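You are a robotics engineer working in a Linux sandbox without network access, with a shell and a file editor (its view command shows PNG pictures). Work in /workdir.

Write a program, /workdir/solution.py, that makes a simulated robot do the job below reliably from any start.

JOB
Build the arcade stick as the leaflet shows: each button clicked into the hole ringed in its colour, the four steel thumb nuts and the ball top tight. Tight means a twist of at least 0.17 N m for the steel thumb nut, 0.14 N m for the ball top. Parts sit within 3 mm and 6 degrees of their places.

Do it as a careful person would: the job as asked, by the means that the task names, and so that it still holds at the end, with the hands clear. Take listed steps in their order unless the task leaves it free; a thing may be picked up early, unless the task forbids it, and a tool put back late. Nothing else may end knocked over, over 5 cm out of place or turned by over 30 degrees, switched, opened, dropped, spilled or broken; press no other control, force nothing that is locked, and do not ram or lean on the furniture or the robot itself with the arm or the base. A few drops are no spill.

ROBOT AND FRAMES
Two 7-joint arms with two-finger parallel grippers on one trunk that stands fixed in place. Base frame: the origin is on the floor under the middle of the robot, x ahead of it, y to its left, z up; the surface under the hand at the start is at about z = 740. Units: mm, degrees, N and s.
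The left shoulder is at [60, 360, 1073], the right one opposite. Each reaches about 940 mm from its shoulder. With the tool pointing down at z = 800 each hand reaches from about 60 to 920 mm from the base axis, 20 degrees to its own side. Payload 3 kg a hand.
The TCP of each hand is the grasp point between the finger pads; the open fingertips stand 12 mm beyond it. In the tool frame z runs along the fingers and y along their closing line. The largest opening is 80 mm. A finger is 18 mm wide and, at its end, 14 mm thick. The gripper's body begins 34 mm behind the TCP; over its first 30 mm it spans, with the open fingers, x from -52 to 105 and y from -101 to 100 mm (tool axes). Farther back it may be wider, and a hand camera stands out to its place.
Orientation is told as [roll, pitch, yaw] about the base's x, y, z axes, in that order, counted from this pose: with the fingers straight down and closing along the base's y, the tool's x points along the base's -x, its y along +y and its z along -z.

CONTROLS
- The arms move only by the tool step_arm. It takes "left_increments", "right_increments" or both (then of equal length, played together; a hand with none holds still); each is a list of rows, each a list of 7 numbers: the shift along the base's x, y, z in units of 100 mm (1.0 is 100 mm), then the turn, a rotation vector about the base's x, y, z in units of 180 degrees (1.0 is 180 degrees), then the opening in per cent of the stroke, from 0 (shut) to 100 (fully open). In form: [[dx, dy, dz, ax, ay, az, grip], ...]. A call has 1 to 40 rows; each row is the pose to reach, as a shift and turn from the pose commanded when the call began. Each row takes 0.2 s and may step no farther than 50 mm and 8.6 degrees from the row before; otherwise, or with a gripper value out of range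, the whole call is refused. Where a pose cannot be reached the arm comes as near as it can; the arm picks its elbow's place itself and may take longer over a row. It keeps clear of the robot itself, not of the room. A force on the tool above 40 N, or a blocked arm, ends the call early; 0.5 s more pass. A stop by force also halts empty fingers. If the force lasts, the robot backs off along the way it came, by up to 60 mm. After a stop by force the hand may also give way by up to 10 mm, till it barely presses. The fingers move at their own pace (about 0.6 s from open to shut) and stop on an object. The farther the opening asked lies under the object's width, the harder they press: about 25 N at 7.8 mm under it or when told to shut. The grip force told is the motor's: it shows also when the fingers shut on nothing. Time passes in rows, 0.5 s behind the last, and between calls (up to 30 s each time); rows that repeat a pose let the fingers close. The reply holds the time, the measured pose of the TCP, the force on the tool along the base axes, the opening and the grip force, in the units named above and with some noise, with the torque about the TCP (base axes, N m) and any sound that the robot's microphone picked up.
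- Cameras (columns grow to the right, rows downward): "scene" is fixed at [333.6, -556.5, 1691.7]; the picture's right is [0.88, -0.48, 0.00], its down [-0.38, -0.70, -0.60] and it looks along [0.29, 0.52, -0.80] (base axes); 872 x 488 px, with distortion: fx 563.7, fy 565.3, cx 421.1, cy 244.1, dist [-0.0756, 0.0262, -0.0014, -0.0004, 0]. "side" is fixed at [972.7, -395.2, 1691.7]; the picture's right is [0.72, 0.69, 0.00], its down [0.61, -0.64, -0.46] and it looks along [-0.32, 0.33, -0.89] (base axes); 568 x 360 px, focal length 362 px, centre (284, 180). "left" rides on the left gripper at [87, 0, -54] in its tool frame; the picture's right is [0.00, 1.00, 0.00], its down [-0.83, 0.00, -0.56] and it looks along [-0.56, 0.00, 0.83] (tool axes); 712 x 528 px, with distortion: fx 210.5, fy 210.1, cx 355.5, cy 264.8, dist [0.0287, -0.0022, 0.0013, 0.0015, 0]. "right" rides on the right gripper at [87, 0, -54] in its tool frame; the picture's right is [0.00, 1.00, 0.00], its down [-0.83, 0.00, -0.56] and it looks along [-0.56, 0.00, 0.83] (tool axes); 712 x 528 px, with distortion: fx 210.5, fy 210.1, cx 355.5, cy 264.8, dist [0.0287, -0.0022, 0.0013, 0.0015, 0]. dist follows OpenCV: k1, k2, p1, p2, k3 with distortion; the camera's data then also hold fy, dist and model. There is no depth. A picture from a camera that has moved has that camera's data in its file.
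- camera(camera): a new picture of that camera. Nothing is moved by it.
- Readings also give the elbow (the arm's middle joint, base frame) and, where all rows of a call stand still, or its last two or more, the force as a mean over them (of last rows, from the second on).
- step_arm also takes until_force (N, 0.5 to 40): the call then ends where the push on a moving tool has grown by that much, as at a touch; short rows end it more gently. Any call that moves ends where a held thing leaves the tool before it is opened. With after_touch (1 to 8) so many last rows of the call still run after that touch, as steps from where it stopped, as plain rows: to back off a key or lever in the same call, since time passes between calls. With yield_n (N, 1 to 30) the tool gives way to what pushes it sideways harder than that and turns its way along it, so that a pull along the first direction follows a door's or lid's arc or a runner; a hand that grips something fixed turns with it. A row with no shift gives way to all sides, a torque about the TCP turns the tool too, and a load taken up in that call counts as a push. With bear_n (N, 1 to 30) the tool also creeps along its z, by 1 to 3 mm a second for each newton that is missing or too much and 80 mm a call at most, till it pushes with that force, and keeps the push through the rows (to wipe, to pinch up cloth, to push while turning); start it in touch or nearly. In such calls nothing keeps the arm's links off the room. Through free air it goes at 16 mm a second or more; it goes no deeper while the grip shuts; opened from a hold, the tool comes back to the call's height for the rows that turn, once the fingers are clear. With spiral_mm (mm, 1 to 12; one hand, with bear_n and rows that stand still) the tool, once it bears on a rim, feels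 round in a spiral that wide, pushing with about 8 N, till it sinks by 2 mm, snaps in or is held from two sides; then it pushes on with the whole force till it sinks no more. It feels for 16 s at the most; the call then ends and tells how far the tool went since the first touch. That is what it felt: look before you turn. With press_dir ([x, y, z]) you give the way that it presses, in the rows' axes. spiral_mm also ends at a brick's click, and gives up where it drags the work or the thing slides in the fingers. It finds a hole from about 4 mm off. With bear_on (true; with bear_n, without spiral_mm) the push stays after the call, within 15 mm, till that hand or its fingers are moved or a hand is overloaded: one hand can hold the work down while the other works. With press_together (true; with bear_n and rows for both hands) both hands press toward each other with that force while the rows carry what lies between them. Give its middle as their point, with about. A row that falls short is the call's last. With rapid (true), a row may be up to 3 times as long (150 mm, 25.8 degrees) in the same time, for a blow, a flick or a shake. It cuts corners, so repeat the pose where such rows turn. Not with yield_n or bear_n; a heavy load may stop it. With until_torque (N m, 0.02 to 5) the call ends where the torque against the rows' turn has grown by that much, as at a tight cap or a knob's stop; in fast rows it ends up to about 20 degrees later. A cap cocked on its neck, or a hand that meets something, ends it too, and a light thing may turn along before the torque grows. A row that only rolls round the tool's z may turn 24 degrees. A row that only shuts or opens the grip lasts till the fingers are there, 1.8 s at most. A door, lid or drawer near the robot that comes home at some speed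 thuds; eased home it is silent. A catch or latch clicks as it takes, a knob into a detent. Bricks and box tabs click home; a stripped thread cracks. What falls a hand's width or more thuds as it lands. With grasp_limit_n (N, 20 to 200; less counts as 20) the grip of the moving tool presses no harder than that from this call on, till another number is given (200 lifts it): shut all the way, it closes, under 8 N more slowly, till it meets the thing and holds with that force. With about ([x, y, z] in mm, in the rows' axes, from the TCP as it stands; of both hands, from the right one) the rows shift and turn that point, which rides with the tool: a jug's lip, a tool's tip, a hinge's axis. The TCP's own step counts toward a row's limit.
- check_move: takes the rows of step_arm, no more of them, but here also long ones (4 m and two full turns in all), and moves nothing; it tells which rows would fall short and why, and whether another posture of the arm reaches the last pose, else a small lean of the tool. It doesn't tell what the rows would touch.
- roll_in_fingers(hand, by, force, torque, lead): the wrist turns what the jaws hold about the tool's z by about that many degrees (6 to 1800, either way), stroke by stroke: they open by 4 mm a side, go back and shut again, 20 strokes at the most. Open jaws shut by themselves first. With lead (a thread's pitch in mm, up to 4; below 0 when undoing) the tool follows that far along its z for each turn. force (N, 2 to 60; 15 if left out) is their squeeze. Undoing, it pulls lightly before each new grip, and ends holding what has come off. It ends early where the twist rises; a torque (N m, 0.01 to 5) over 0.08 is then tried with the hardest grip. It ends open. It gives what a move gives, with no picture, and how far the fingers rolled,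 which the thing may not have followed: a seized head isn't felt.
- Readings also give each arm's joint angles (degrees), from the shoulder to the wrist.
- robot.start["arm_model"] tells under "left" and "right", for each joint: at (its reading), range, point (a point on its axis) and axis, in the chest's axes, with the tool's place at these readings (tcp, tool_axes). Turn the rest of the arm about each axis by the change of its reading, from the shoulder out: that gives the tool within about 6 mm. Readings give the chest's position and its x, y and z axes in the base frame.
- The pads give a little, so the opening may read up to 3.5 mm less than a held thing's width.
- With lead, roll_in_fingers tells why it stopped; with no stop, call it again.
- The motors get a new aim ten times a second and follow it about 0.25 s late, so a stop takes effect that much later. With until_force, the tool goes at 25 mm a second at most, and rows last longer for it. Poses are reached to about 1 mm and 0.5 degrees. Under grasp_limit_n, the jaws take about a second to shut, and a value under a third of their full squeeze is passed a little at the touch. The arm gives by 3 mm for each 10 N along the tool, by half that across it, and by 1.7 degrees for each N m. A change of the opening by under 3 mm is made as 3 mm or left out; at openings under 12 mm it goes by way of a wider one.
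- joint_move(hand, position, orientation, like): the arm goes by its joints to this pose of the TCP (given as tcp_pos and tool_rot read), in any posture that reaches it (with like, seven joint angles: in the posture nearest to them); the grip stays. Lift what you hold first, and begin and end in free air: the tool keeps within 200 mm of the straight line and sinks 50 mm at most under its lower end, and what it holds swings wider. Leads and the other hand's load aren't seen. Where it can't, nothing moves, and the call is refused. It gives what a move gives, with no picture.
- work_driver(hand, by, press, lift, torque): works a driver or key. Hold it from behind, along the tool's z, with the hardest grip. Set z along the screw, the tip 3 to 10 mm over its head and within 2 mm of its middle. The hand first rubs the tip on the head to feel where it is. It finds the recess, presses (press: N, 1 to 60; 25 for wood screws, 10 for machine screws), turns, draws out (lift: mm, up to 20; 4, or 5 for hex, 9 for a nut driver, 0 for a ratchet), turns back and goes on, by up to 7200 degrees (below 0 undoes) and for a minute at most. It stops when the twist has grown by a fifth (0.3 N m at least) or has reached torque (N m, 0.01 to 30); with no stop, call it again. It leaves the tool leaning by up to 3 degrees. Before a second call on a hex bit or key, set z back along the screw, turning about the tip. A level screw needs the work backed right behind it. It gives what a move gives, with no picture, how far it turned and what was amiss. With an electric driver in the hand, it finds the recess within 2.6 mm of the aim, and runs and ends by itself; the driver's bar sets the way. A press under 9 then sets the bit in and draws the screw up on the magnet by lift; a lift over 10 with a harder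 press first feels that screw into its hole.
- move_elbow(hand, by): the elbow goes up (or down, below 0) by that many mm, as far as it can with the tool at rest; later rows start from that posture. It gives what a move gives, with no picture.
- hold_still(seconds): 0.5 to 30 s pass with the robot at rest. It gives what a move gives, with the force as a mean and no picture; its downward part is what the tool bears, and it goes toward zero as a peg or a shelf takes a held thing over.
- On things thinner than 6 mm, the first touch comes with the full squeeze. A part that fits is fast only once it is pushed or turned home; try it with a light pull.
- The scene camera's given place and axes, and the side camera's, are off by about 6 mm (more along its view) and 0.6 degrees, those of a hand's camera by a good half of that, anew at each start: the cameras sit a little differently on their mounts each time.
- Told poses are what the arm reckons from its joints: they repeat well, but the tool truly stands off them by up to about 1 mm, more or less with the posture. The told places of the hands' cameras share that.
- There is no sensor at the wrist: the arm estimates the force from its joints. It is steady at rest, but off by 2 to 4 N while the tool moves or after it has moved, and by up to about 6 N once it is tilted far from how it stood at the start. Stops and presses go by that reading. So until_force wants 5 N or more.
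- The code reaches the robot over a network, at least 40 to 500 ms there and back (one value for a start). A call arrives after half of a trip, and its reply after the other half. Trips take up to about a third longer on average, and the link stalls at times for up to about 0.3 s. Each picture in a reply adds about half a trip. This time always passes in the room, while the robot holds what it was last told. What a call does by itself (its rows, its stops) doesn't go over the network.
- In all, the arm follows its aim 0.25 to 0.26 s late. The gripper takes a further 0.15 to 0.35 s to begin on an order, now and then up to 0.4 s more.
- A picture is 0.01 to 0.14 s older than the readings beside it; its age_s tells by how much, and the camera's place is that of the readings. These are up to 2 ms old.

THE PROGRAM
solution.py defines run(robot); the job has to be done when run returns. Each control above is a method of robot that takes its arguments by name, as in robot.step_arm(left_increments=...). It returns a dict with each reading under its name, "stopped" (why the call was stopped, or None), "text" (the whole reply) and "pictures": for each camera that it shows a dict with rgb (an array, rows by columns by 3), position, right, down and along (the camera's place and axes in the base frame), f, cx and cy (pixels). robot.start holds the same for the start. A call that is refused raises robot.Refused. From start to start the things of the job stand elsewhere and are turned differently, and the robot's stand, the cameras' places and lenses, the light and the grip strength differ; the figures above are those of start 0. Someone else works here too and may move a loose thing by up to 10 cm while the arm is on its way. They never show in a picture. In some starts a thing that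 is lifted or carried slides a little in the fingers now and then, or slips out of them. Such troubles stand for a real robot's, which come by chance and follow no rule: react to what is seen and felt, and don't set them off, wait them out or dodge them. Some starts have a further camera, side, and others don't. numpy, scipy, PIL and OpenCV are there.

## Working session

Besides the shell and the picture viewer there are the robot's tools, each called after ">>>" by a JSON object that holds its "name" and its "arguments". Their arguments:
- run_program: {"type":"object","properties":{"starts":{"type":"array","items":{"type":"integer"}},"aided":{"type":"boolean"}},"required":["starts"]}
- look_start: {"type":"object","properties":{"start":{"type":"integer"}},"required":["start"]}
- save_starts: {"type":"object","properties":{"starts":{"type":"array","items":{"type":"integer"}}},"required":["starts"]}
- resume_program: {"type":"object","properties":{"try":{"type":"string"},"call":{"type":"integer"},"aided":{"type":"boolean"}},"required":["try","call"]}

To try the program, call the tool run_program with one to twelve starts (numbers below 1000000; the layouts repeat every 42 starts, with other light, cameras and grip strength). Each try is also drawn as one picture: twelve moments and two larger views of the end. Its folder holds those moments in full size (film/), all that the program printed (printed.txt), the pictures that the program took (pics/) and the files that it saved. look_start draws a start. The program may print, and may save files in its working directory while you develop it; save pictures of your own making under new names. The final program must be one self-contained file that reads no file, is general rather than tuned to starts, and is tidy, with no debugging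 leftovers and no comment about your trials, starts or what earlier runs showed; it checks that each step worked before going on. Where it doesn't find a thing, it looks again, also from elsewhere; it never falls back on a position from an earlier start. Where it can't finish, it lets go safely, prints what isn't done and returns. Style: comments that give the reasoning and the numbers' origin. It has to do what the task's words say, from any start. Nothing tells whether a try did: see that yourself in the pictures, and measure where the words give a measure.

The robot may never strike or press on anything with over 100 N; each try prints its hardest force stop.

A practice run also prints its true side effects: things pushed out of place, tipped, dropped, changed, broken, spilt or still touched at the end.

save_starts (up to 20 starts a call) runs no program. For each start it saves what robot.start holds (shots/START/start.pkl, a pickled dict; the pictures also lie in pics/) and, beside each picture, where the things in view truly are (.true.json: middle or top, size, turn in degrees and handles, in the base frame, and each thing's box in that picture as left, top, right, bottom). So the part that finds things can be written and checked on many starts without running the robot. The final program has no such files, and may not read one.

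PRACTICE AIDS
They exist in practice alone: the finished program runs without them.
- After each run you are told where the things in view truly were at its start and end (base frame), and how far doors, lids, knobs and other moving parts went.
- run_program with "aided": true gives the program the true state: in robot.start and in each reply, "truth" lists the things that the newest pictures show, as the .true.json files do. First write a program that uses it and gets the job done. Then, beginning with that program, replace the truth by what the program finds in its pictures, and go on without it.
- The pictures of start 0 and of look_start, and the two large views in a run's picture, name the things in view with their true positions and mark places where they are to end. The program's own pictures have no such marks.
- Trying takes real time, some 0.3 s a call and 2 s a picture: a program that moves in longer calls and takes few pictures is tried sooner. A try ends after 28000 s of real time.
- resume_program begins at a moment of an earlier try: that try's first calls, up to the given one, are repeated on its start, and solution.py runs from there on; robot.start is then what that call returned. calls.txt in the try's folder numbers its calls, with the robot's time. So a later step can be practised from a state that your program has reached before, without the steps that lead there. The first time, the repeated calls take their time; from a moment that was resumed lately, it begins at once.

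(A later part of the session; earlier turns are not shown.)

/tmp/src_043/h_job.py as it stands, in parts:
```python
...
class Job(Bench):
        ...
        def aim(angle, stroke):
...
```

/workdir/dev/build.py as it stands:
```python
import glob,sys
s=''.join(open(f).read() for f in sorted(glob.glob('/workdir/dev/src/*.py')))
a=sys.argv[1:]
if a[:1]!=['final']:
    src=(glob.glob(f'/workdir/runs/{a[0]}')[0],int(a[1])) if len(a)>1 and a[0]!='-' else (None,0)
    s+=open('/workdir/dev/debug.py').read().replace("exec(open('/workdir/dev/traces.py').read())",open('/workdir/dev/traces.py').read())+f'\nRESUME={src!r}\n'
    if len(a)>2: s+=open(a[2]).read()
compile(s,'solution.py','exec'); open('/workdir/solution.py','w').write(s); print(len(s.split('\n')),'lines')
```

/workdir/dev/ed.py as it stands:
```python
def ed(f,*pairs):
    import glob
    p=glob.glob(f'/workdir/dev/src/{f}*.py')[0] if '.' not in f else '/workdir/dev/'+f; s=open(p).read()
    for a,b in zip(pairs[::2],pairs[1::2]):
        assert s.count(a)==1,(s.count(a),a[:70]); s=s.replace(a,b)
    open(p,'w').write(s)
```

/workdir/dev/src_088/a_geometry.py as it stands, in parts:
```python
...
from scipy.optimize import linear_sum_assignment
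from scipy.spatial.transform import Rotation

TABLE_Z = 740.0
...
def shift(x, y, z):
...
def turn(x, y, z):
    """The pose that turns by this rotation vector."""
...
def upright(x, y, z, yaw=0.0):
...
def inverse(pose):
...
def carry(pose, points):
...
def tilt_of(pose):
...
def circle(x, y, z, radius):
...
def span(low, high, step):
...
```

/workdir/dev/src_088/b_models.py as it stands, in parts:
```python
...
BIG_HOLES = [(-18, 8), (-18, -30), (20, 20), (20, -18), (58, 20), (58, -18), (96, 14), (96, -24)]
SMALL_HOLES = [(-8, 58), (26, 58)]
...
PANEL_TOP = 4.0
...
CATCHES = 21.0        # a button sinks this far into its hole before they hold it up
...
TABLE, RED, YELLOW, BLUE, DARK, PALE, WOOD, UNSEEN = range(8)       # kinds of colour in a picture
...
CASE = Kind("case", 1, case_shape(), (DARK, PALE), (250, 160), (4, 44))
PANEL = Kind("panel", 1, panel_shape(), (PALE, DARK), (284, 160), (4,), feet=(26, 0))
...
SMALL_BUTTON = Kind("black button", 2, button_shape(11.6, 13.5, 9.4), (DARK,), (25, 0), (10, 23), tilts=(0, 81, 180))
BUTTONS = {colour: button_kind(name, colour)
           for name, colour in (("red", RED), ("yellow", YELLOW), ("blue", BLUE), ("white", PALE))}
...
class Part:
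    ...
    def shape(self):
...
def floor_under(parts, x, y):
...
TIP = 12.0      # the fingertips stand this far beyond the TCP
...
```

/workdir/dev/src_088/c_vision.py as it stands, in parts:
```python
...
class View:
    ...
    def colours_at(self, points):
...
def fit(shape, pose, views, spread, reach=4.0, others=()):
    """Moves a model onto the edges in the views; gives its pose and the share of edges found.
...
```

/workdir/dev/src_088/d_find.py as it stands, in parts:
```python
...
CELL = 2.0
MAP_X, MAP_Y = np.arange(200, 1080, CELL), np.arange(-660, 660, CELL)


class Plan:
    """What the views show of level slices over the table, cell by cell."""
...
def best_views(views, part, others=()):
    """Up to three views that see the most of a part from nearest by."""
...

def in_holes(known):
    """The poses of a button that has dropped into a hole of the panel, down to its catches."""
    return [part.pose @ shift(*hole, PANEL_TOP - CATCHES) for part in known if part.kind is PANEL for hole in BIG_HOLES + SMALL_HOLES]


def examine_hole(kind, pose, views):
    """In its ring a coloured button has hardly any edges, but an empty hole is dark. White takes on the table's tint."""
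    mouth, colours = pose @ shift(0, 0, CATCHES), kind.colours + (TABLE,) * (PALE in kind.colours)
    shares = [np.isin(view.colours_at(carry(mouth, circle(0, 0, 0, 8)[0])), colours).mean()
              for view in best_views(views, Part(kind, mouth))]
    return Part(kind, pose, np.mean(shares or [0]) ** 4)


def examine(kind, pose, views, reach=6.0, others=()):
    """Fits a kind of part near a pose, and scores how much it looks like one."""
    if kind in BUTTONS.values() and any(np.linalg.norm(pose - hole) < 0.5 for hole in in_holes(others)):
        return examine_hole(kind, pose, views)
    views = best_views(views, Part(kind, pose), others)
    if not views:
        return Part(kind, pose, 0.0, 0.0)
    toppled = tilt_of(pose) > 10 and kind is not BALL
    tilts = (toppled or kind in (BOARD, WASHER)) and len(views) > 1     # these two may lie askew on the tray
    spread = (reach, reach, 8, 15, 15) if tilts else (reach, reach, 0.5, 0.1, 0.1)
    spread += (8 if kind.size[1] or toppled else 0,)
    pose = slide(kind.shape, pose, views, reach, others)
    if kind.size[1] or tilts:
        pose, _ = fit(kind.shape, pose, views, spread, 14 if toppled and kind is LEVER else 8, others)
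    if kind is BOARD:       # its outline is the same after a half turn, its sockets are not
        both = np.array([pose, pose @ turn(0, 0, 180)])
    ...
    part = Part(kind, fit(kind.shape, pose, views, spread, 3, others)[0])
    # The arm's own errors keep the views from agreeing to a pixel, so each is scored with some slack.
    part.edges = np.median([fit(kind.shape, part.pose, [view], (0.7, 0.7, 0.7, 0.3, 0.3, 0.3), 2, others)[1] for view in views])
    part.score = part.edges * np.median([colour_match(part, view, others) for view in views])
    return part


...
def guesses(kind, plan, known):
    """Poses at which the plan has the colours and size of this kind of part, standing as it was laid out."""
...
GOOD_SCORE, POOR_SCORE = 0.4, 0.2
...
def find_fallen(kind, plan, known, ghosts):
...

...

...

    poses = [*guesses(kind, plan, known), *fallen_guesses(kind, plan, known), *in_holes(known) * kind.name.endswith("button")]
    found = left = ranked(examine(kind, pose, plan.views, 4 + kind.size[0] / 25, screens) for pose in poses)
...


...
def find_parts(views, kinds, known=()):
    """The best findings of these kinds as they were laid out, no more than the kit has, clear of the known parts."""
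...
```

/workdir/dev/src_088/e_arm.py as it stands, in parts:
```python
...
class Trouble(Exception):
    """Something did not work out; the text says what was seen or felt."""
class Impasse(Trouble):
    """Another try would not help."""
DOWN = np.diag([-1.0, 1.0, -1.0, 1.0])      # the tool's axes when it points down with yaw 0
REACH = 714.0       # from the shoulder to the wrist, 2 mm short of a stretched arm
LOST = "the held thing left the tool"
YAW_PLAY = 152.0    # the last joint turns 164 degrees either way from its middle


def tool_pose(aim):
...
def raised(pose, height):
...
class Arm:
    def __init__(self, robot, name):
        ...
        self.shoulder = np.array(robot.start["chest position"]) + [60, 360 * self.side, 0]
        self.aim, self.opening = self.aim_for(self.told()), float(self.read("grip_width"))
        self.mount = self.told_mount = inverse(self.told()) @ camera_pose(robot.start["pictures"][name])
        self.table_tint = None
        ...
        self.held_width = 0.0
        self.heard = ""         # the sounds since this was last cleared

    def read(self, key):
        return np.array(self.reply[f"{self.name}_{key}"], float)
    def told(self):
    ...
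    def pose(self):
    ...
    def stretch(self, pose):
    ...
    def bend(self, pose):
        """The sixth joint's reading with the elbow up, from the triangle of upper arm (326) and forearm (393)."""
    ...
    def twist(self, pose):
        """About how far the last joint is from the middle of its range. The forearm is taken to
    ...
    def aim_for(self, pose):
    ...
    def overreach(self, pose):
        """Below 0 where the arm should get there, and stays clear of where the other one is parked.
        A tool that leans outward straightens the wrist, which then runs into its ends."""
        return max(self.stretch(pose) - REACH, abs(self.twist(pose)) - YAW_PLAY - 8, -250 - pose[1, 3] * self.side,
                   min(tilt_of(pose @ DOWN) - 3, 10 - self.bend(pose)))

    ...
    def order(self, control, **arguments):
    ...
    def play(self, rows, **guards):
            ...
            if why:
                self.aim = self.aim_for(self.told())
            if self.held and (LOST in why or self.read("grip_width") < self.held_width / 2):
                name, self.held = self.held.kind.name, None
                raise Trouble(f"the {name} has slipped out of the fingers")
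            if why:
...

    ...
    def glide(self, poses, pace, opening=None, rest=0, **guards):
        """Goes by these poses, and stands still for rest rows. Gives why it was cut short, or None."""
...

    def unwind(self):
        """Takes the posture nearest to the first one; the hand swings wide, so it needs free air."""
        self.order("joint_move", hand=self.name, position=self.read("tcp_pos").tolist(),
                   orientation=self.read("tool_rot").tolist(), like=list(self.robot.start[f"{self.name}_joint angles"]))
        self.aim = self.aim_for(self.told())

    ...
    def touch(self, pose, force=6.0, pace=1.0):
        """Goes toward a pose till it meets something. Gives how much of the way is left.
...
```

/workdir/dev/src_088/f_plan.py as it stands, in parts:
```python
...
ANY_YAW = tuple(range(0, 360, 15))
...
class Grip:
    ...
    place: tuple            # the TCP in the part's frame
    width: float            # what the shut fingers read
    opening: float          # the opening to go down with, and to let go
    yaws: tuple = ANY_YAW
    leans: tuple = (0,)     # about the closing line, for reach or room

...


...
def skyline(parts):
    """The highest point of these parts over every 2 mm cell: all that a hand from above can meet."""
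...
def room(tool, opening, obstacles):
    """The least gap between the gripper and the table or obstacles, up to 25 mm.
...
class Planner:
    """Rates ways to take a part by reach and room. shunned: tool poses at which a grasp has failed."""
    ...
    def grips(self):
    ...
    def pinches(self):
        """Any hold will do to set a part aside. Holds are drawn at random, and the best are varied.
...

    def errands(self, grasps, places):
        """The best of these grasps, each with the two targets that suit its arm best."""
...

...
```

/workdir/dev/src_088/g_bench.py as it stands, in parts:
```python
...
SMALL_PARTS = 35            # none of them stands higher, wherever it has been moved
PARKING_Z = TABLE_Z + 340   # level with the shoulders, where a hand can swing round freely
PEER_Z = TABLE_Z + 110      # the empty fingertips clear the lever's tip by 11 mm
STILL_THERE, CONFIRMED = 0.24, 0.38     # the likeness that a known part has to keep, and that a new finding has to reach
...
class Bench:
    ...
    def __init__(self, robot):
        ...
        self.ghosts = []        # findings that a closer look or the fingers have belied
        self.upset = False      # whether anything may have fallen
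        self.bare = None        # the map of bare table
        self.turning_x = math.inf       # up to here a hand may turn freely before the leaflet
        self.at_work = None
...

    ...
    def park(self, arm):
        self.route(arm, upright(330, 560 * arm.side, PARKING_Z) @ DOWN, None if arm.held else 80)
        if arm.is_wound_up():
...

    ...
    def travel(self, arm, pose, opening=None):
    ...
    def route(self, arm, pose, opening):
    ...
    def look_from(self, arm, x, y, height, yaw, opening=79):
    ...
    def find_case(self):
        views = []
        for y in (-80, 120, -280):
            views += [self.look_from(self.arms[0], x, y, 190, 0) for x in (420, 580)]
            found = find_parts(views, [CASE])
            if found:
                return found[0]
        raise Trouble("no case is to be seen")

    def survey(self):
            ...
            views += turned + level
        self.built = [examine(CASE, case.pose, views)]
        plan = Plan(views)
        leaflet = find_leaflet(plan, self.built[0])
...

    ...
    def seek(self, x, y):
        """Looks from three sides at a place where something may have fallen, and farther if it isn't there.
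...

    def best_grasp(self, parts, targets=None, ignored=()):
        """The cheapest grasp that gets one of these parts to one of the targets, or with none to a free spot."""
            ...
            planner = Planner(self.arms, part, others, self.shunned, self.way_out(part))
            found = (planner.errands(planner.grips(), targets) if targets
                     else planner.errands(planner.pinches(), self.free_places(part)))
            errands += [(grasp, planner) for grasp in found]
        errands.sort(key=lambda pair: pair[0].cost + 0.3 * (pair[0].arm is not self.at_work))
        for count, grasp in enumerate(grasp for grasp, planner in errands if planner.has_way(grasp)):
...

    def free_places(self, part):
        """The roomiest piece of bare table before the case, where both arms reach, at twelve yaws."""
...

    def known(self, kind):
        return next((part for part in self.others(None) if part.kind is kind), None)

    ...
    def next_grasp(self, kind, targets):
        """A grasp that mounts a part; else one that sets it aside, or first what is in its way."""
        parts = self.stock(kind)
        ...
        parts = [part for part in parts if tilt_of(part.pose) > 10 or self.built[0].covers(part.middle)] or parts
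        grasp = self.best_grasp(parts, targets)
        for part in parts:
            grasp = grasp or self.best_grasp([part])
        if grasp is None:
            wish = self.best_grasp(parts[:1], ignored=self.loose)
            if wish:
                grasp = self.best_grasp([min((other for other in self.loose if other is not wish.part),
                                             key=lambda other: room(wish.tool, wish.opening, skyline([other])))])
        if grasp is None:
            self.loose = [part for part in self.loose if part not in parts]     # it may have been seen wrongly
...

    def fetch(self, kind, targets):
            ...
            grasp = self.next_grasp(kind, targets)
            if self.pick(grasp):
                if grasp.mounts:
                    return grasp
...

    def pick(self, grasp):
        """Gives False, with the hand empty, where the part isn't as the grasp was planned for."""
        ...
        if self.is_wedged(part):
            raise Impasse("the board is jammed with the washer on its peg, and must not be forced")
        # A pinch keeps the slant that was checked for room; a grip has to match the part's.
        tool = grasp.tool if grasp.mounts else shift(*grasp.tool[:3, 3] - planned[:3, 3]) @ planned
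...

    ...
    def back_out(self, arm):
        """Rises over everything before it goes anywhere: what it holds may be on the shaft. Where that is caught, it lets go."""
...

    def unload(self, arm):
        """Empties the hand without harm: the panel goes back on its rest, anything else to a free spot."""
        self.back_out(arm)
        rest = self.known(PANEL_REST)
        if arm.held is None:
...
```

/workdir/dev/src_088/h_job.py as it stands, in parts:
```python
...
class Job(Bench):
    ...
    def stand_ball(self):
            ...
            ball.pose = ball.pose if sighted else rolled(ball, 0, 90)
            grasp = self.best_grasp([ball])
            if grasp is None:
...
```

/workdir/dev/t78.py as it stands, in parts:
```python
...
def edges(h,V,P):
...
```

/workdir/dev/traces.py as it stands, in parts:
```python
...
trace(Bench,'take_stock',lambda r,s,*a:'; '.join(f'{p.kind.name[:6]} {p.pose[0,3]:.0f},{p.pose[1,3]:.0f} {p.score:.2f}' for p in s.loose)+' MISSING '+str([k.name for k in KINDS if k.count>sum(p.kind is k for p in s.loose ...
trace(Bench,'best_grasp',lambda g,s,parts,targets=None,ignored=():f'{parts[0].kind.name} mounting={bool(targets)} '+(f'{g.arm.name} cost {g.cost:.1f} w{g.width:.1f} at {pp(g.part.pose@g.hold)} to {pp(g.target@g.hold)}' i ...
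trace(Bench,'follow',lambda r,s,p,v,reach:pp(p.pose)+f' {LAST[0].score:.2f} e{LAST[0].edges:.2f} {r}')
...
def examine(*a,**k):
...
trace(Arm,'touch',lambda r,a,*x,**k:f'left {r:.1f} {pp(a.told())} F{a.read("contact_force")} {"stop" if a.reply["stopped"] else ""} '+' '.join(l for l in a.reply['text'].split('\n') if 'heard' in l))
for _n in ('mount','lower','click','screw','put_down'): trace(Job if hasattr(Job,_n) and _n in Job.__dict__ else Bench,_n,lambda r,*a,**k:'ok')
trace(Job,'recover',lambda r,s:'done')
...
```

```bash
cd /workdir/dev; cat > e7.py <<'EOF'
from ed import ed
ed('a','from scipy.spatial.transform import Rotation','from scipy.spatial import KDTree\nfrom scipy.spatial.transform import Rotation')
ed('d','''def in_holes(known):
    """The poses of a button that has dropped into a hole of the panel, down to its catches."""
    return [part.pose @ shift(*hole, PANEL_TOP - CATCHES) for part in known if part.kind is PANEL for hole in BIG_HOLES + SMALL_HOLES]


def examine_hole(kind, pose, views):
    """In its ring a coloured button has hardly any edges, but an empty hole is dark. White takes on the table's tint."""
    mouth, colours = pose @ shift(0, 0, CATCHES), kind.colours + (TABLE,) * (PALE in kind.colours)
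    shares = [np.isin(view.colours_at(carry(mouth, circle(0, 0, 0, 8)[0])), colours).mean()
              for view in best_views(views, Part(kind, mouth))]
    return Part(kind, pose, np.mean(shares or [0]) ** 4)
''','''def in_holes(kind, known):
    """The poses of a button that has dropped into a hole of the panel, down to its catches."""
    holes = SMALL_HOLES if kind is SMALL_BUTTON else BIG_HOLES if kind in BUTTONS.values() else []
    return [part.pose @ shift(*hole, PANEL_TOP - CATCHES) for part in known if part.kind is PANEL for hole in holes]


def examine_hole(kind, pose, views, others):
    """An empty hole is dark, so a black button in it is told by its edges. In its ring a coloured
    one has hardly any, and is told by its colour. White takes on the table's tint."""
    mouth, colours = pose @ shift(0, 0, CATCHES), kind.colours + (TABLE,) * (PALE in kind.colours)
    signs = [fit(kind.shape, pose, [view], SLACK, 2, others)[1] if kind is SMALL_BUTTON
             else np.isin(view.colours_at(carry(mouth, circle(0, 0, 0, 8)[0])), colours).mean() ** 2
             for view in best_views(views, Part(kind, mouth))]
    return Part(kind, pose, np.mean(signs or [0]) ** 2)
''',
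'''    if kind in BUTTONS.values() and any(np.linalg.norm(pose - hole) < 0.5 for hole in in_holes(others)):
        return examine_hole(kind, pose, views)''','''    if any(np.linalg.norm(pose - hole) < 0.5 for hole in in_holes(kind, others)):
        return examine_hole(kind, pose, views, others)''',
'''    # The arm's own errors keep the views from agreeing to a pixel, so each is scored with some slack.
    part.edges = np.median([fit(kind.shape, part.pose, [view], (0.7, 0.7, 0.7, 0.3, 0.3, 0.3), 2, others)[1] for view in views])''',
'''    part.edges = np.median([fit(kind.shape, part.pose, [view], SLACK, 2, others)[1] for view in views])''',
'''MAP_X, MAP_Y = np.arange(200, 1080, CELL), np.arange(-660, 660, CELL)
''','''MAP_X, MAP_Y = np.arange(200, 1080, CELL), np.arange(-660, 660, CELL)
SLACK = (0.7, 0.7, 0.7, 0.3, 0.3, 0.3)      # the arm's own errors, which keep the views from agreeing to a pixel
''',
'''*in_holes(known) * kind.name.endswith("button")]''','''*in_holes(kind, known)]''')
ed('e','''        """Below 0 where the arm should get there, and stays clear of where the other one is parked.
        A tool that leans outward straightens the wrist, which then runs into its ends."""
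        return max(self.stretch(pose) - REACH, abs(self.twist(pose)) - YAW_PLAY - 8, -250 - pose[1, 3] * self.side,
                   min(tilt_of(pose @ DOWN) - 3, 10 - self.bend(pose)))''',
'''        """Below 0 where the arm should get there, with fingers and wrist clear of where the other one is parked.
        A tool that leans outward straightens the wrist, which then runs into its ends."""
        across = -pose[1, 3] * self.side + max(0, 207 * pose[1, 2] * self.side)
        return max(self.stretch(pose) - REACH, abs(self.twist(pose)) - YAW_PLAY - 8, across - 250,
                   min(tilt_of(pose @ DOWN) - 3, 10 - self.bend(pose)))''',
'''        self.heard = ""         # the sounds since this was last cleared
''','''        self.heard = ""         # the sounds since this was last cleared
        self.fell_short = False
''',
'''            if why:
                self.aim = self.aim_for(self.told())
''','''            if why:
                self.aim = self.aim_for(self.told())
                self.fell_short |= why == "out of reach"
''',
'''    def unwind(self):
        """Takes the posture nearest to the first one; the hand swings wide, so it needs free air."""
        self.order("joint_move", hand=self.name, position=self.read("tcp_pos").tolist(),
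                   orientation=self.read("tool_rot").tolist(), like=list(self.robot.start[f"{self.name}_joint angles"]))
''','''    def unwind(self):
        """Parks in the posture nearest to the first one; the hand swings wide, so it needs free air."""
        self.order("joint_move", hand=self.name, position=self.parking[:3, 3].tolist(), orientation=[0, 0, 0],
                   like=list(self.robot.start[f"{self.name}_joint angles"]))
''',
'''        self.aim, self.opening = self.aim_for(self.told()), float(self.read("grip_width"))
        self.mount =''','''        self.parking = upright(330, 560 * self.side, PARKING_Z) @ DOWN
        self.aim, self.opening = self.aim_for(self.told()), float(self.read("grip_width"))
        self.mount =''',
'''YAW_PLAY = 152.0    # the last joint turns 164 degrees either way from its middle
''','''YAW_PLAY = 152.0    # the last joint turns 164 degrees either way from its middle
PARKING_Z = TABLE_Z + 340   # level with the shoulders, where a hand can swing round freely
''')
ed('f','''    def errands(self, grasps, places):''','''    def presses(self):
        """Ways to set the shut fingertips on the part's middle. Their end is 18 by 29 mm."""
        cloud, (x, y, _) = carry(self.part.pose, self.part.shape.cloud), self.part.middle
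        top = cloud[np.linalg.norm(cloud[:, :2] - [x, y], axis=1) < 17, 2].max()
        for arm, yaw, lean in itertools.product(self.arms, ANY_YAW, range(-30, 31, 10)):
            tool = upright(x, y, top + 9 * math.sin(math.radians(abs(lean))), yaw) @ turn(0, lean, 0) @ shift(0, 0, TIP) @ DOWN
            yield self.rated(arm, inverse(self.part.pose) @ tool, 0, 0, abs(lean) / 6)

    def errands(self, grasps, places):''',
'''    width: float
    opening: float
    mounts: bool ''','''    width: float            # 0 where the shut fingertips only press on the part
    opening: float
    mounts: bool ''')
ed('g','''PARKING_Z = TABLE_Z + 340   # level with the shoulders, where a hand can swing round freely
''','',
'''        self.route(arm, upright(330, 560 * arm.side, PARKING_Z) @ DOWN, None if arm.held else 80)''','''        self.route(arm, arm.parking, None if arm.held else 80)''',
'''        self.upset = False      # whether anything may have fallen
''','''        self.upset = False      # whether anything may have fallen
        self.loosenings = 0
''',
'''        views = []
        for y in (-80, 120, -280):
            views += [self.look_from(self.arms[0], x, y, 190, 0) for x in (420, 580)]
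            found = find_parts(views, [CASE])
            if found:
                return found[0]
        raise Trouble("no case is to be seen")
''','''        """The camera isn't trued up yet, so in the end a poor fit will do; other things score half as well as that."""
        views = []
        for y, enough in ((-80, GOOD_SCORE), (120, GOOD_SCORE), (-280, POOR_SCORE)):
            views += [self.look_from(self.arms[0], x, y, 190, 0) for x in (420, 580)]
            found = [examine(CASE, pose, views, 14) for pose in guesses(CASE, Plan(views), [])]
            if any(case.score > enough for case in found):
                return max(found, key=lambda case: case.score)
        raise Trouble("no case is to be seen")
''',
'''        self.built = [examine(CASE, case.pose, views)]
''','''        self.built = [max((examine(CASE, case.pose @ turn(0, 0, yaw), views, 10) for yaw in (0, 180)), key=lambda case: case.score)]
''',
'''    def best_grasp(self, parts, targets=None, ignored=()):''','''    def best_grasp(self, parts, holds, targets=None, ignored=()):''',
'''            found = (planner.errands(planner.grips(), targets) if targets
                     else planner.errands(planner.pinches(), self.free_places(part)))
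            errands += [(grasp, planner) for grasp in found]
''','''            places = self.free_places(part) if targets is None else targets
            errands += [(grasp, planner) for grasp in planner.errands(holds(planner), places)]
''',
'''    def known(self, kind):''','''    def slides(self, part):
        """The roomiest places nearby to which a part can be slid on its floor, clear of all things after 10 mm."""
        others, cloud, middle = self.others(part), carry(part.pose, part.shape.cloud), part.middle[:2]
        obstacles = skyline(others)
        walls = KDTree(obstacles[obstacles[:, 2] > cloud[:, 2].min() + 3, :2])
        rated = []
        for way, far in itertools.product(circle(0, 0, 0, 14)[1][:, :2], (30, 55)):
            gaps = [walls.query(cloud[:, :2] + gone * way)[0].min() for gone in span(10, far, 5)]
            if min(gaps) > 2.5 and floor_under(others, *middle + far * way) <= floor_under(others, *middle) < cloud[:, 2].min() + 8:
                rated.append((far / 10 - min(gaps[-1], 35), shift(*far * way, 0) @ part.pose))
        return [place for _, place in sorted(rated, key=lambda pair: pair[0])[:5]]

    def known(self, kind):''',
'''        """A grasp that mounts a part; else one that sets it aside, or first what is in its way."""''',
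'''        """A grasp that mounts a part; else one that sets it aside, or first what is in its way, or that slides it out."""''',
'''        grasp = self.best_grasp(parts, targets)
        for part in parts:
            grasp = grasp or self.best_grasp([part])
        if grasp is None:
            wish = self.best_grasp(parts[:1], ignored=self.loose)
            if wish:
                grasp = self.best_grasp([min((other for other in self.loose if other is not wish.part),
                                             key=lambda other: room(wish.tool, wish.opening, skyline([other])))])
        if grasp is None:''','''        grasp = self.best_grasp(parts, Planner.grips, targets)
        for part in parts:
            grasp = grasp or self.best_grasp([part], Planner.pinches)
        if grasp is None:
            wish = self.best_grasp(parts[:1], Planner.pinches, ignored=self.loose)
            if wish:
                grasp = self.best_grasp([min((other for other in self.loose if other is not wish.part),
                                             key=lambda other: room(wish.tool, wish.opening, skyline([other])))], Planner.pinches)
        grasp = grasp or self.best_grasp(parts[:1], Planner.presses, self.slides(parts[0]))
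        if grasp is None:''',
'''            if self.pick(grasp):
                if grasp.mounts:''','''            if grasp.width == 0:
                self.nudge(grasp)
            elif self.pick(grasp):
                if grasp.mounts:''',
'''    def pick(self, grasp):''','''    def nudge(self, grasp):
        """Presses on a part with 3 mm of the arm's give, which is 5 to 10 N, draws it to the target and finds it anew."""
        arm = grasp.arm
        self.travel(arm, raised(grasp.tool, 20), 0)
        left = arm.touch(raised(grasp.tool, -5))
        arm.glide([raised(pose @ grasp.hold, left - 8) for pose in (grasp.part.pose, grasp.target)], 2, until_force=20)
        self.loose.remove(grasp.part)
        self.seek(*grasp.target[:2, 3])

    def loosen(self, board):
        """A light press tips the board off a washer that has got under its connector. It is not to be forced."""
        self.loosenings += 1
        grasp = self.loosenings <= 3 and self.best_grasp([board], Planner.presses, [board.pose])
        if not grasp:
            raise Impasse("the board is jammed on the washer's peg, and does not come loose without force")
        self.nudge(grasp)

    def pick(self, grasp):''',
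'''            raise Impasse("the board is jammed with the washer on its peg, and must not be forced")
''','''            self.loosen(part)
            return False
''',
'''    def unload(self, arm):
        """Empties the hand without harm: the panel goes back on its rest, anything else to a free spot."""
        self.back_out(arm)
''','''    def get_free(self, arm):
        """Out of a posture in which a way fell short: the hand rights itself and goes to park, or else the arm goes by its joints."""
        if arm.aim[2] > PEER_Z and arm.glide(self.way(arm, arm.pose, arm.parking)[1:], 25):
            arm.unwind()
        arm.fell_short = False

    def unload(self, arm):
        """Empties the hand without harm: the panel goes back on its rest, anything else to a free spot."""
        self.back_out(arm)
        if arm.fell_short:
            self.get_free(arm)
''')
ed('h','''            grasp = self.best_grasp([ball])''','''            grasp = self.best_grasp([ball], Planner.pinches)''')
ed('traces.py',"lambda g,s,parts,targets=None,ignored=():f'{parts[0].kind.name} mounting={bool(targets)} '","lambda g,s,parts,holds,targets=None,ignored=():f'{parts[0].kind.name} {holds.__name__} '",
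"for _n in ('mount','lower','click','screw','put_down'):","for _n in ('mount','lower','click','screw','put_down','nudge','get_free'):")
EOF
PYTHONPATH=. python3 e7.py; python3 build.py; grep -n "best_grasp" src/*.py
```

```text
2359 lines
src/g_bench.py:250:    def best_grasp(self, parts, holds, targets=None, ignored=()):
src/g_bench.py:321:        grasp = self.best_grasp(parts, Planner.grips, targets)
src/g_bench.py:323:            grasp = grasp or self.best_grasp([part], Planner.pinches)
src/g_bench.py:325:            wish = self.best_grasp(parts[:1], Planner.pinches, ignored=self.loose)
src/g_bench.py:327:                grasp = self.best_grasp([min((other for other in self.loose if other is not wish.part),
src/g_bench.py:329:        grasp = grasp or self.best_grasp(parts[:1], Planner.presses, self.slides(parts[0]))
src/g_bench.py:359:        grasp = self.loosenings <= 3 and self.best_grasp([board], Planner.presses, [board.pose])
src/h_job.py:231:            grasp = self.best_grasp([ball], Planner.pinches)
```

```bash
cd /workdir/dev; ls; wc -l src/*; ls /workdir | head -30
```

```text
__pycache__
base0.py
base1.py
build.py
debug.py
e1.py
e2.py
e3.py
e4.py
e5.py
e6.py
e7.py
ed.py
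ev.py
fix0L.npy
fix0R.npy
fl.py
grip.txt
hdr.py
inj.py
jh.py
lg.py
lib.py
m1.py
m2.py
m3.py
m4.py
m5.py
m6.py
mkj.py
mkset.py
old.py
replay.py
rp.py
sets
src
src_081
src_082
src_083
src_088
st.py
states
t.py
t10.py
t11.py
t12.py
t13.py
t14.py
t15.py
t16.py
t17.py
t18.py
t19.py
t2.py
t20.py
t21.py
t22.py
t23.py
t24.py
t25.py
t26.py
t27.py
t28.py
t29.py
t3.py
t30.py
t31.py
t32.py
t33.py
t34.py
t35.py
t36.py
t37.py
t38.py
t39.py
t4.py
t40.py
t41.py
t42.py
t43.py
t44.py
t45.py
t46.py
t47.py
t48.py
t49.py
t5.py
t50.py
t51.py
t52.py
t6.py
t60.py
t61.py
t62.py
t63.py
t64.py
t65.py
t66.py
t67.py
t68.py
t69.py
t7.py
t70.py
t71.py
t72.py
t73.py
t74.py
t75.py
t76.py
t77.py
t78.py
t79.py
t8.py
t80.py
t81.out
t81.py
t9.py
t_feas.py
t_find.py
t_layout.py
t_leaf.py
t_plan.py
tr.sh
traces.py
v1.py
ver
view.py
vis0.py
x1.py
x10.py
x11.py
x2.py
x3.py
x30.py
x31.py
x4.py
x40.py
x41.py
x42.py
x43.py
x5.py
x50.py
x51.py
x52.py
x53.py
x6.py
x60.py
x61.py
x7.py
x8.py
x9.py
xraw.py
   234 src/a_geometry.py
   167 src/b_models.py
   193 src/c_vision.py
   426 src/d_find.py
   232 src/e_arm.py
   233 src/f_plan.py
   457 src/g_bench.py
   306 src/h_job.py
  2248 total
dev
pics
runs
shots
solution.py
start0
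tl.py
```

```bash
cd /workdir/dev; cat src/h_job.py
```

```text
# ---------------------------------------------------------------- the job

PANEL_Z = RIM_Z + PANEL_TOP
LEVER_Z = 6.0
TIP_Z = LEVER_Z + SHAFT_TOP
HOVER = 20.0        # from this high a held part doesn't hide its place from the camera
STROKE = 13 * 23    # degrees, in rows of 23: what the wrist can turn with some range to spare
RUBS = (1, 3.8, 5.5)    # how far a nut is rubbed on its stud, try by try; the widest covers any error of sight

# Where to try next when a part lands on an edge, in the tool's frame. The fingers centre it along y;
# along x, which is the camera's line of sight, it is known less well.
FEELING = sorted(((0.9 * i, 0.8 * k) for i in range(3, -4, -1) for k in range(-2, 3)),
                 key=lambda spot: math.hypot(spot[0], 1.6 * spot[1]))[:23]


@dataclasses.dataclass(eq=False)
class Seat:
    """A part's place, in the case's frame."""
    kind: Kind
    place: tuple
    entry: float            # height over the seat at which the part may first touch something
    halt: float = 0.0       # height at which lowering ends: on a thread or on catches, or to let the part fall
    yaws: tuple = ANY_YAW   # the turns that are as good
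    push: float = 6.0       # what it is lowered with; more lets a chamfer draw it in from farther off
    twist: float = 0.0      # what it is screwed down with
    squeeze: float = 200.0  # the grip's limit for that, at which the fingers slip before the thread suffers


class Job(Bench):
    def __init__(self, robot):
        super().__init__(robot)
        self.rings = {}
        self.doubts = []        # what was done, but could not be checked

    def locate(self, view, arm):
        """Fits the case, or the panel once that covers it, and moves all that is built with it."""
        base = next((part for part in self.built if part.kind is PANEL), self.built[0])
        screens = [part for part in self.built if part.kind not in (CASE, PANEL)]
        if arm.held:
            screens.append(Part(arm.held.kind, view.tool @ arm.held.pose))
        pose = slide(base.shape, base.pose, [view], 6, screens)
        pose, found = fit(base.shape, pose, [view], (2, 2, 1, 0, 0, 1), 4, screens)
        if found < 0.35:
            raise Trouble(f"the {base.kind.name} is not where it was")
        moved = upright(*pose[:3, 3], yaw_of(pose)) @ inverse(base.pose)
        for part in self.built:
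            part.pose = moved @ part.pose

    def seat_pose(self, seat, yaw):
        pose = self.built[0].pose @ upright(*seat.place, yaw)
        if seat.place[:2] == LEVER_HOLE and seat.kind is not LEVER:
            pose[:2, 3] = self.known(LEVER).pose[:2, 3]
        return pose

    def locate_shaft(self, view, arm):
        """The lever has some play in the case, so its shaft is sighted by itself."""
        lever = self.known(LEVER)
        screens = [part for part in self.built if part.kind not in (CASE, LEVER)]
        screens.append(Part(arm.held.kind, view.tool @ arm.held.pose))
        lever.pose, _ = fit(lever.shape, lever.pose, [view], (1.5, 1.5, 0, 0, 0, 0), 3, screens)

    def mount(self, seat):
        """Fetches a part, sets it in at its seat and checks that it is there."""
        fall = seat.halt if seat.kind is WASHER else 0
        grasp = self.fetch(seat.kind, [raised(self.seat_pose(seat, yaw), fall) for yaw in seat.yaws])
        arm, yaw = grasp.arm, yaw_of(inverse(self.built[0].pose) @ grasp.target)
        if seat.kind is PANEL and not self.known(PANEL_REST):
            self.fixtures.append(Part(PANEL_REST, grasp.part.pose))
        if seat.twist:      # begin with the wrist wound back as far as it goes
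            yaw += YAW_PLAY - 2 - arm.twist(grasp.target @ grasp.hold)

        def home():
            return self.seat_pose(seat, yaw) @ inverse(arm.held.pose)

        on_shaft = seat.kind in (SLEEVE, WASHER, BALL)
        if seat.kind is not PANEL:      # the panel hides the case, which was located just before
            view = self.peer(arm, home(), PEER_Z - 15)
            self.check_held(arm, view)
            self.locate(view, arm)
            if on_shaft:
                self.locate_shaft(view, arm)
        self.travel(arm, raised(home(), seat.entry + HOVER))
        view = arm.look()
        self.check_held(arm, view)
        if on_shaft:
            self.locate_shaft(view, arm)
        arm.heard, clicks = "", seat.kind.name.endswith("button")
        if seat.twist:
            self.screw(arm, seat, home())
        else:
            self.lower(arm, seat, home())
            if clicks:
                self.click(arm, home())
            self.let_go(arm, grasp.opening)
        self.built.append(Part(seat.kind, self.seat_pose(seat, yaw)))
        if not clicks:      # a click is the better proof: a flange hardly stands out from a ring of its own colour
            self.check_seated(arm)

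    def check_held(self, arm, view):
        """Measures how far the held part has slid down; a thin plate may also tip between the pads."""
        held, flat = arm.held, arm.held.kind in (PANEL, BOARD, WASHER)
        spread, reach = ((0.3, 0.2, 2, 2, 2, 0.5), 6) if flat else ((0.05, 0.05, 1, 0, 0, 0), 2.5)
        tries = [fit(held.shape, shift(*-slid * view.tool[2, :3]) @ held.pose, [view.from_tool()], spread, reach)
                 for slid in np.arange(0, 9, 1.5)]
        pose, score = max(tries, key=lambda pair: pair[1] - 0.03 * np.linalg.norm((pair[0] - held.pose)[:3, 3]))
        if score < (0.35 if flat else 0.2):     # a small glossy part mirrors what is round it
            raise Trouble(f"the {held.kind.name} has shifted in the fingers")
        held.pose = pose

    def lower(self, arm, seat, home):
        """Lets the held part down to where it halts, and feels round where it lands on an edge."""
        height, enough = seat.entry + 2, seat.halt + min(5, (seat.entry - seat.halt) / 2)
        end = seat.halt - (0 if seat.kind is WASHER else 4)
        for x, y in FEELING:
            tool = home @ shift(x, y, 0)
            arm.move(at_height(arm.pose, home[2, 3] + height + 2), pace=8)
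            arm.settle(raised(tool, height + 2))
            height = end + arm.touch(raised(tool, end), seat.push, 1 if height - end < 16 else 2)
            if height < enough:
                return
        raise Trouble(f"the {seat.kind.name} does not go in")

    def click(self, arm, home):
        """Pushes a button home. Its catches take at about 10 N, so the touch before may have done it."""
        for force in (18, 28):
            arm.glide([at_height(arm.pose, home[2, 3] - 12)], 1.5, until_force=force)
            if "snap" in arm.heard:
                return
        raise Trouble("no click was heard")

    def start_thread(self, arm, seat, home, far):
        """Sets the held part on its thread under a light push, which is 2.5 mm of the arm's give, and rubs
        it to and fro. The chamfers draw it in from 1.5 mm off; friction eats about as much of a rub."""
        pushed = raised(home, seat.halt - 2.5)
        rubs = [pushed @ shift(*carry(turn(0, 0, angle), [0, far, 0])) for angle in (0, 180, 300, 120, 240, 60)]
        if arm.glide([pushed, *rubs, pushed], 1, rest=2):       # the jolt as it takes may stop the arm
            arm.glide([at_height(arm.pose, pushed[2, 3])], 1)

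    def screw(self, arm, seat, home):
        """Turns the part about its own axis, stroke by stroke, till the fingers slip on it."""
        hold, wide = inverse(arm.held.pose), arm.held_width + 10
        strokes = math.ceil((seat.halt / PITCH + 0.5) * 360 / STROKE)

        def swing(end, stroke, opening, pause=None):
            """Rolls to an angle of the stroke, and follows the thread but for its last millimetre, which keeps
            the fingertips off the panel. First it may stand for 3 rows with another opening."""
            begin, depth = (first - arm.aim)[[5, 2]]
            way = np.linspace((begin, depth), (end, min(stroke * STROKE / 360 * PITCH, seat.halt - 1)),
                              math.ceil(abs(end - begin) / 23.01) + 1)
            aims = [arm.aim_for(raised(start @ turn(0, 0, -angle), -down) @ hold) for angle, down in way]
            arm.play(([(aims[0], pause)] * 3 if pause else [(aims[0], opening)]) + [(aim, opening) for aim in aims[1:]])

        def take_anew(stroke):
            swing(0, stroke, wide, wide)
            if abs(arm.grip(0, grasp_limit_n=seat.squeeze) - arm.held_width) > 2.5:
                raise Trouble(f"the {seat.kind.name} has come off its thread")

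        arm.move(raised(home, seat.entry + 4), pace=8)
        arm.settle(raised(home, seat.entry + 1.5))
        for far in RUBS:
            self.start_thread(arm, seat, home, far)
            start, first = arm.told() @ arm.held.pose, arm.aim_for(arm.told())
            swing(STROKE, 1, 0)
            # Only its thread draws it down. But the told height may be off by as much with the
            # wrist's angle, so after the widest rub it is left to the next grip to tell.
            if first[2] - arm.told()[2, 3] > 0.15 or far == RUBS[-1]:
                break
            swing(0, 0, 0)
        arm.held = None
        take_anew(1)
        for stroke in range(2, strokes + 1):
            swing(STROKE, stroke, 0)
            take_anew(stroke)
        for _ in range(3):
            # Fingers that shut while they turn bite harder than sliding ones: a weak grip needs that.
            if seat.kind is NUT and arm.read("finger_force") < 33:
                for blow in range(9):
                    swing((blow % 3 + 1) * STROKE / 3, strokes, 0, wide - 4)
                    if blow % 3 == 2:
                        take_anew(strokes)
            if arm.feels_twist(seat.twist, min(seat.squeeze, 45)):
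                return
            take_anew(strokes)
            swing(STROKE, strokes, 0)
            take_anew(strokes)
        self.doubts.append(f"a {seat.kind.name} is screwed down, but its twist could not be felt")
        arm.grip(wide)

    def shows_seated(self, view, part):
        """Whether a part's edges are seen within 3 mm and 6 degrees of its place."""
        screens = [other for other in self.built if other is not part]
        pose, found = fit(part.shape, part.pose, [view], (2, 2, 0.3, 0, 0, 3 if part.kind.size[1] else 0), 5, screens)
        return found > 0.3 and gap(pose, part.pose) < 3 and abs(yaw_of(inverse(part.pose) @ pose)) < 6

    def check_seated(self, arm):
        """Looks at the part that was just set in. If it isn't seen there, it may have fallen off."""
        part, tool = self.built[-1], arm.pose
        for height in (10, 35):
            view = self.peer(arm, tool, PEER_Z + height)
            self.locate(view, arm)
            if self.shows_seated(view, part):
                return
        self.built.remove(part)
        self.seek(*part.pose[:2, 3])
        if part.kind not in self.missing():
            raise Trouble(f"the {part.kind.name} has not stayed in its place")
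        self.built.append(part)
        self.doubts.append(f"a {part.kind.name} was felt to go in, but is not clearly seen in its place")

    def read_rings(self):
        """Which colour rings which big hole; the kit has two buttons of each."""
        arm, panel = self.at_work, self.known(PANEL)
        view = self.look_from(arm, *carry(panel.pose, [40, 0, 0])[:2] + [60, 0], 130, 0)
        self.locate(view, arm)
        seen = [view.colours_at(carry(panel.pose, circle(x, y, PANEL_TOP, 16.5)[0])) for x, y in BIG_HOLES]
        colours = 2 * list(BUTTONS)
        _, picks = linear_sum_assignment([[-np.mean(ring == colour) for colour in colours] for ring in seen])
        self.rings = {hole: BUTTONS[colours[pick]] for hole, pick in zip(BIG_HOLES, picks)}

    def stand_ball(self):
        """A ball that has rolled may have its hole anywhere. It is turned between picking and putting down till it
        stands on its flat. While no hole is seen that is somewhere underneath, and any quarter turn brings it out."""
        sighted = False
        for _ in range(8):
            ball = self.stock(BALL)[0]
            if sighted and tilt_of(ball.pose) < 1:
                return
            ball.pose = ball.pose if sighted else rolled(ball, 0, 90)
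            grasp = self.best_grasp([ball], Planner.pinches)
            if grasp is None:
                break
            if not self.pick(grasp):
                sighted = False
                continue
            self.put_down(grasp.arm, grasp.target @ grasp.hold, grasp.opening)
            ball, arm = self.loose[-1], grasp.arm
            views = [self.look_from(arm, *ball.middle[:2], 62, yaw * arm.side, 46) for yaw in (45, -45, -135, -225)]
            sighted &= self.follow(ball, views, 20)     # off its flat it may roll on
            ball = self.stock(BALL)[0]
            pose = find_hole(ball, views)
            if pose is not None:
                ball.pose, sighted = pose, True
        raise Trouble("it can't be stood on its flat")

    def recover(self):
        """Empties the hand, and finds again what has fallen or was moved."""
        place = self.at_work.told()[:2, 3]
        self.unload(self.at_work)
        self.seek(*place)

    def insist(self, seat):
        """Mounts a part; after a trouble it tidies up and tries again."""
        for attempt in range(6):
            try:
                if attempt:
                    self.recover()
                    if seat.kind is BALL:
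                        self.stand_ball()
                return self.mount(seat)
            except Impasse:
                raise
            except (Trouble, ValueError) as trouble:    # a fit to next to no edges has no solution
                print(f"{seat.kind.name}: {trouble}")
        raise Trouble(f"the {seat.kind.name} could not be set in")

    def build(self):
        self.survey()
        self.insist(Seat(BOARD, (45, -5, 14), 6, yaws=(0,)))
        self.insist(Seat(LEVER, (*LEVER_HOLE, LEVER_Z), 10, yaws=(0, 90, 180, 270)))
        self.insist(Seat(PANEL, (0, 0, RIM_Z), STUD_TOP - RIM_Z, yaws=(0,)))
        self.read_rings()
        for stud in STUDS:
            self.insist(Seat(NUT, (*stud, PANEL_Z), STUD_TOP - PANEL_Z, 6.1, twist=0.18))
        for hole in BIG_HOLES + SMALL_HOLES:
            self.insist(Seat(self.rings.get(hole, SMALL_BUTTON), (*hole, PANEL_Z - 22.6), 22, 2, push=9))
        self.insist(Seat(SLEEVE, (*LEVER_HOLE, 43.6), TIP_Z - 43.6))
        self.insist(Seat(WASHER, (*LEVER_HOLE, PANEL_Z), TIP_Z - PANEL_Z, 4))
        self.insist(Seat(BALL, (*LEVER_HOLE, TIP_Z - 8), 8, 6.5, twist=0.16, squeeze=25))

    def withdraw(self):
        """Ends with empty hands, out of the way."""
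        for step in (self.unload, self.park) if self.at_work else ():
            try:
                step(self.at_work)
            except Trouble as trouble:
                print(f"While withdrawing: {trouble}")
                if isinstance(trouble, Impasse):
                    return

    def undone(self):
        counts = {kind: kind.count - sum(part.kind is kind for part in self.built) for kind in KINDS if kind not in (CASE, TRAY)}
        return [f"{count} x {kind.name}" for kind, count in counts.items() if count]


def run(robot):
    job = Job(robot)
    try:
        job.build()
    except Exception as trouble:    # whatever it was, the hand still has to let go
        print(f"Stopped: {trouble}.")
    job.withdraw()
    for doubt in job.doubts:
        print(f"Not sure: {doubt}.")
    print(f"Not done, still to be set in: {', '.join(job.undone())}." if job.undone() else "The arcade stick is built.")
```

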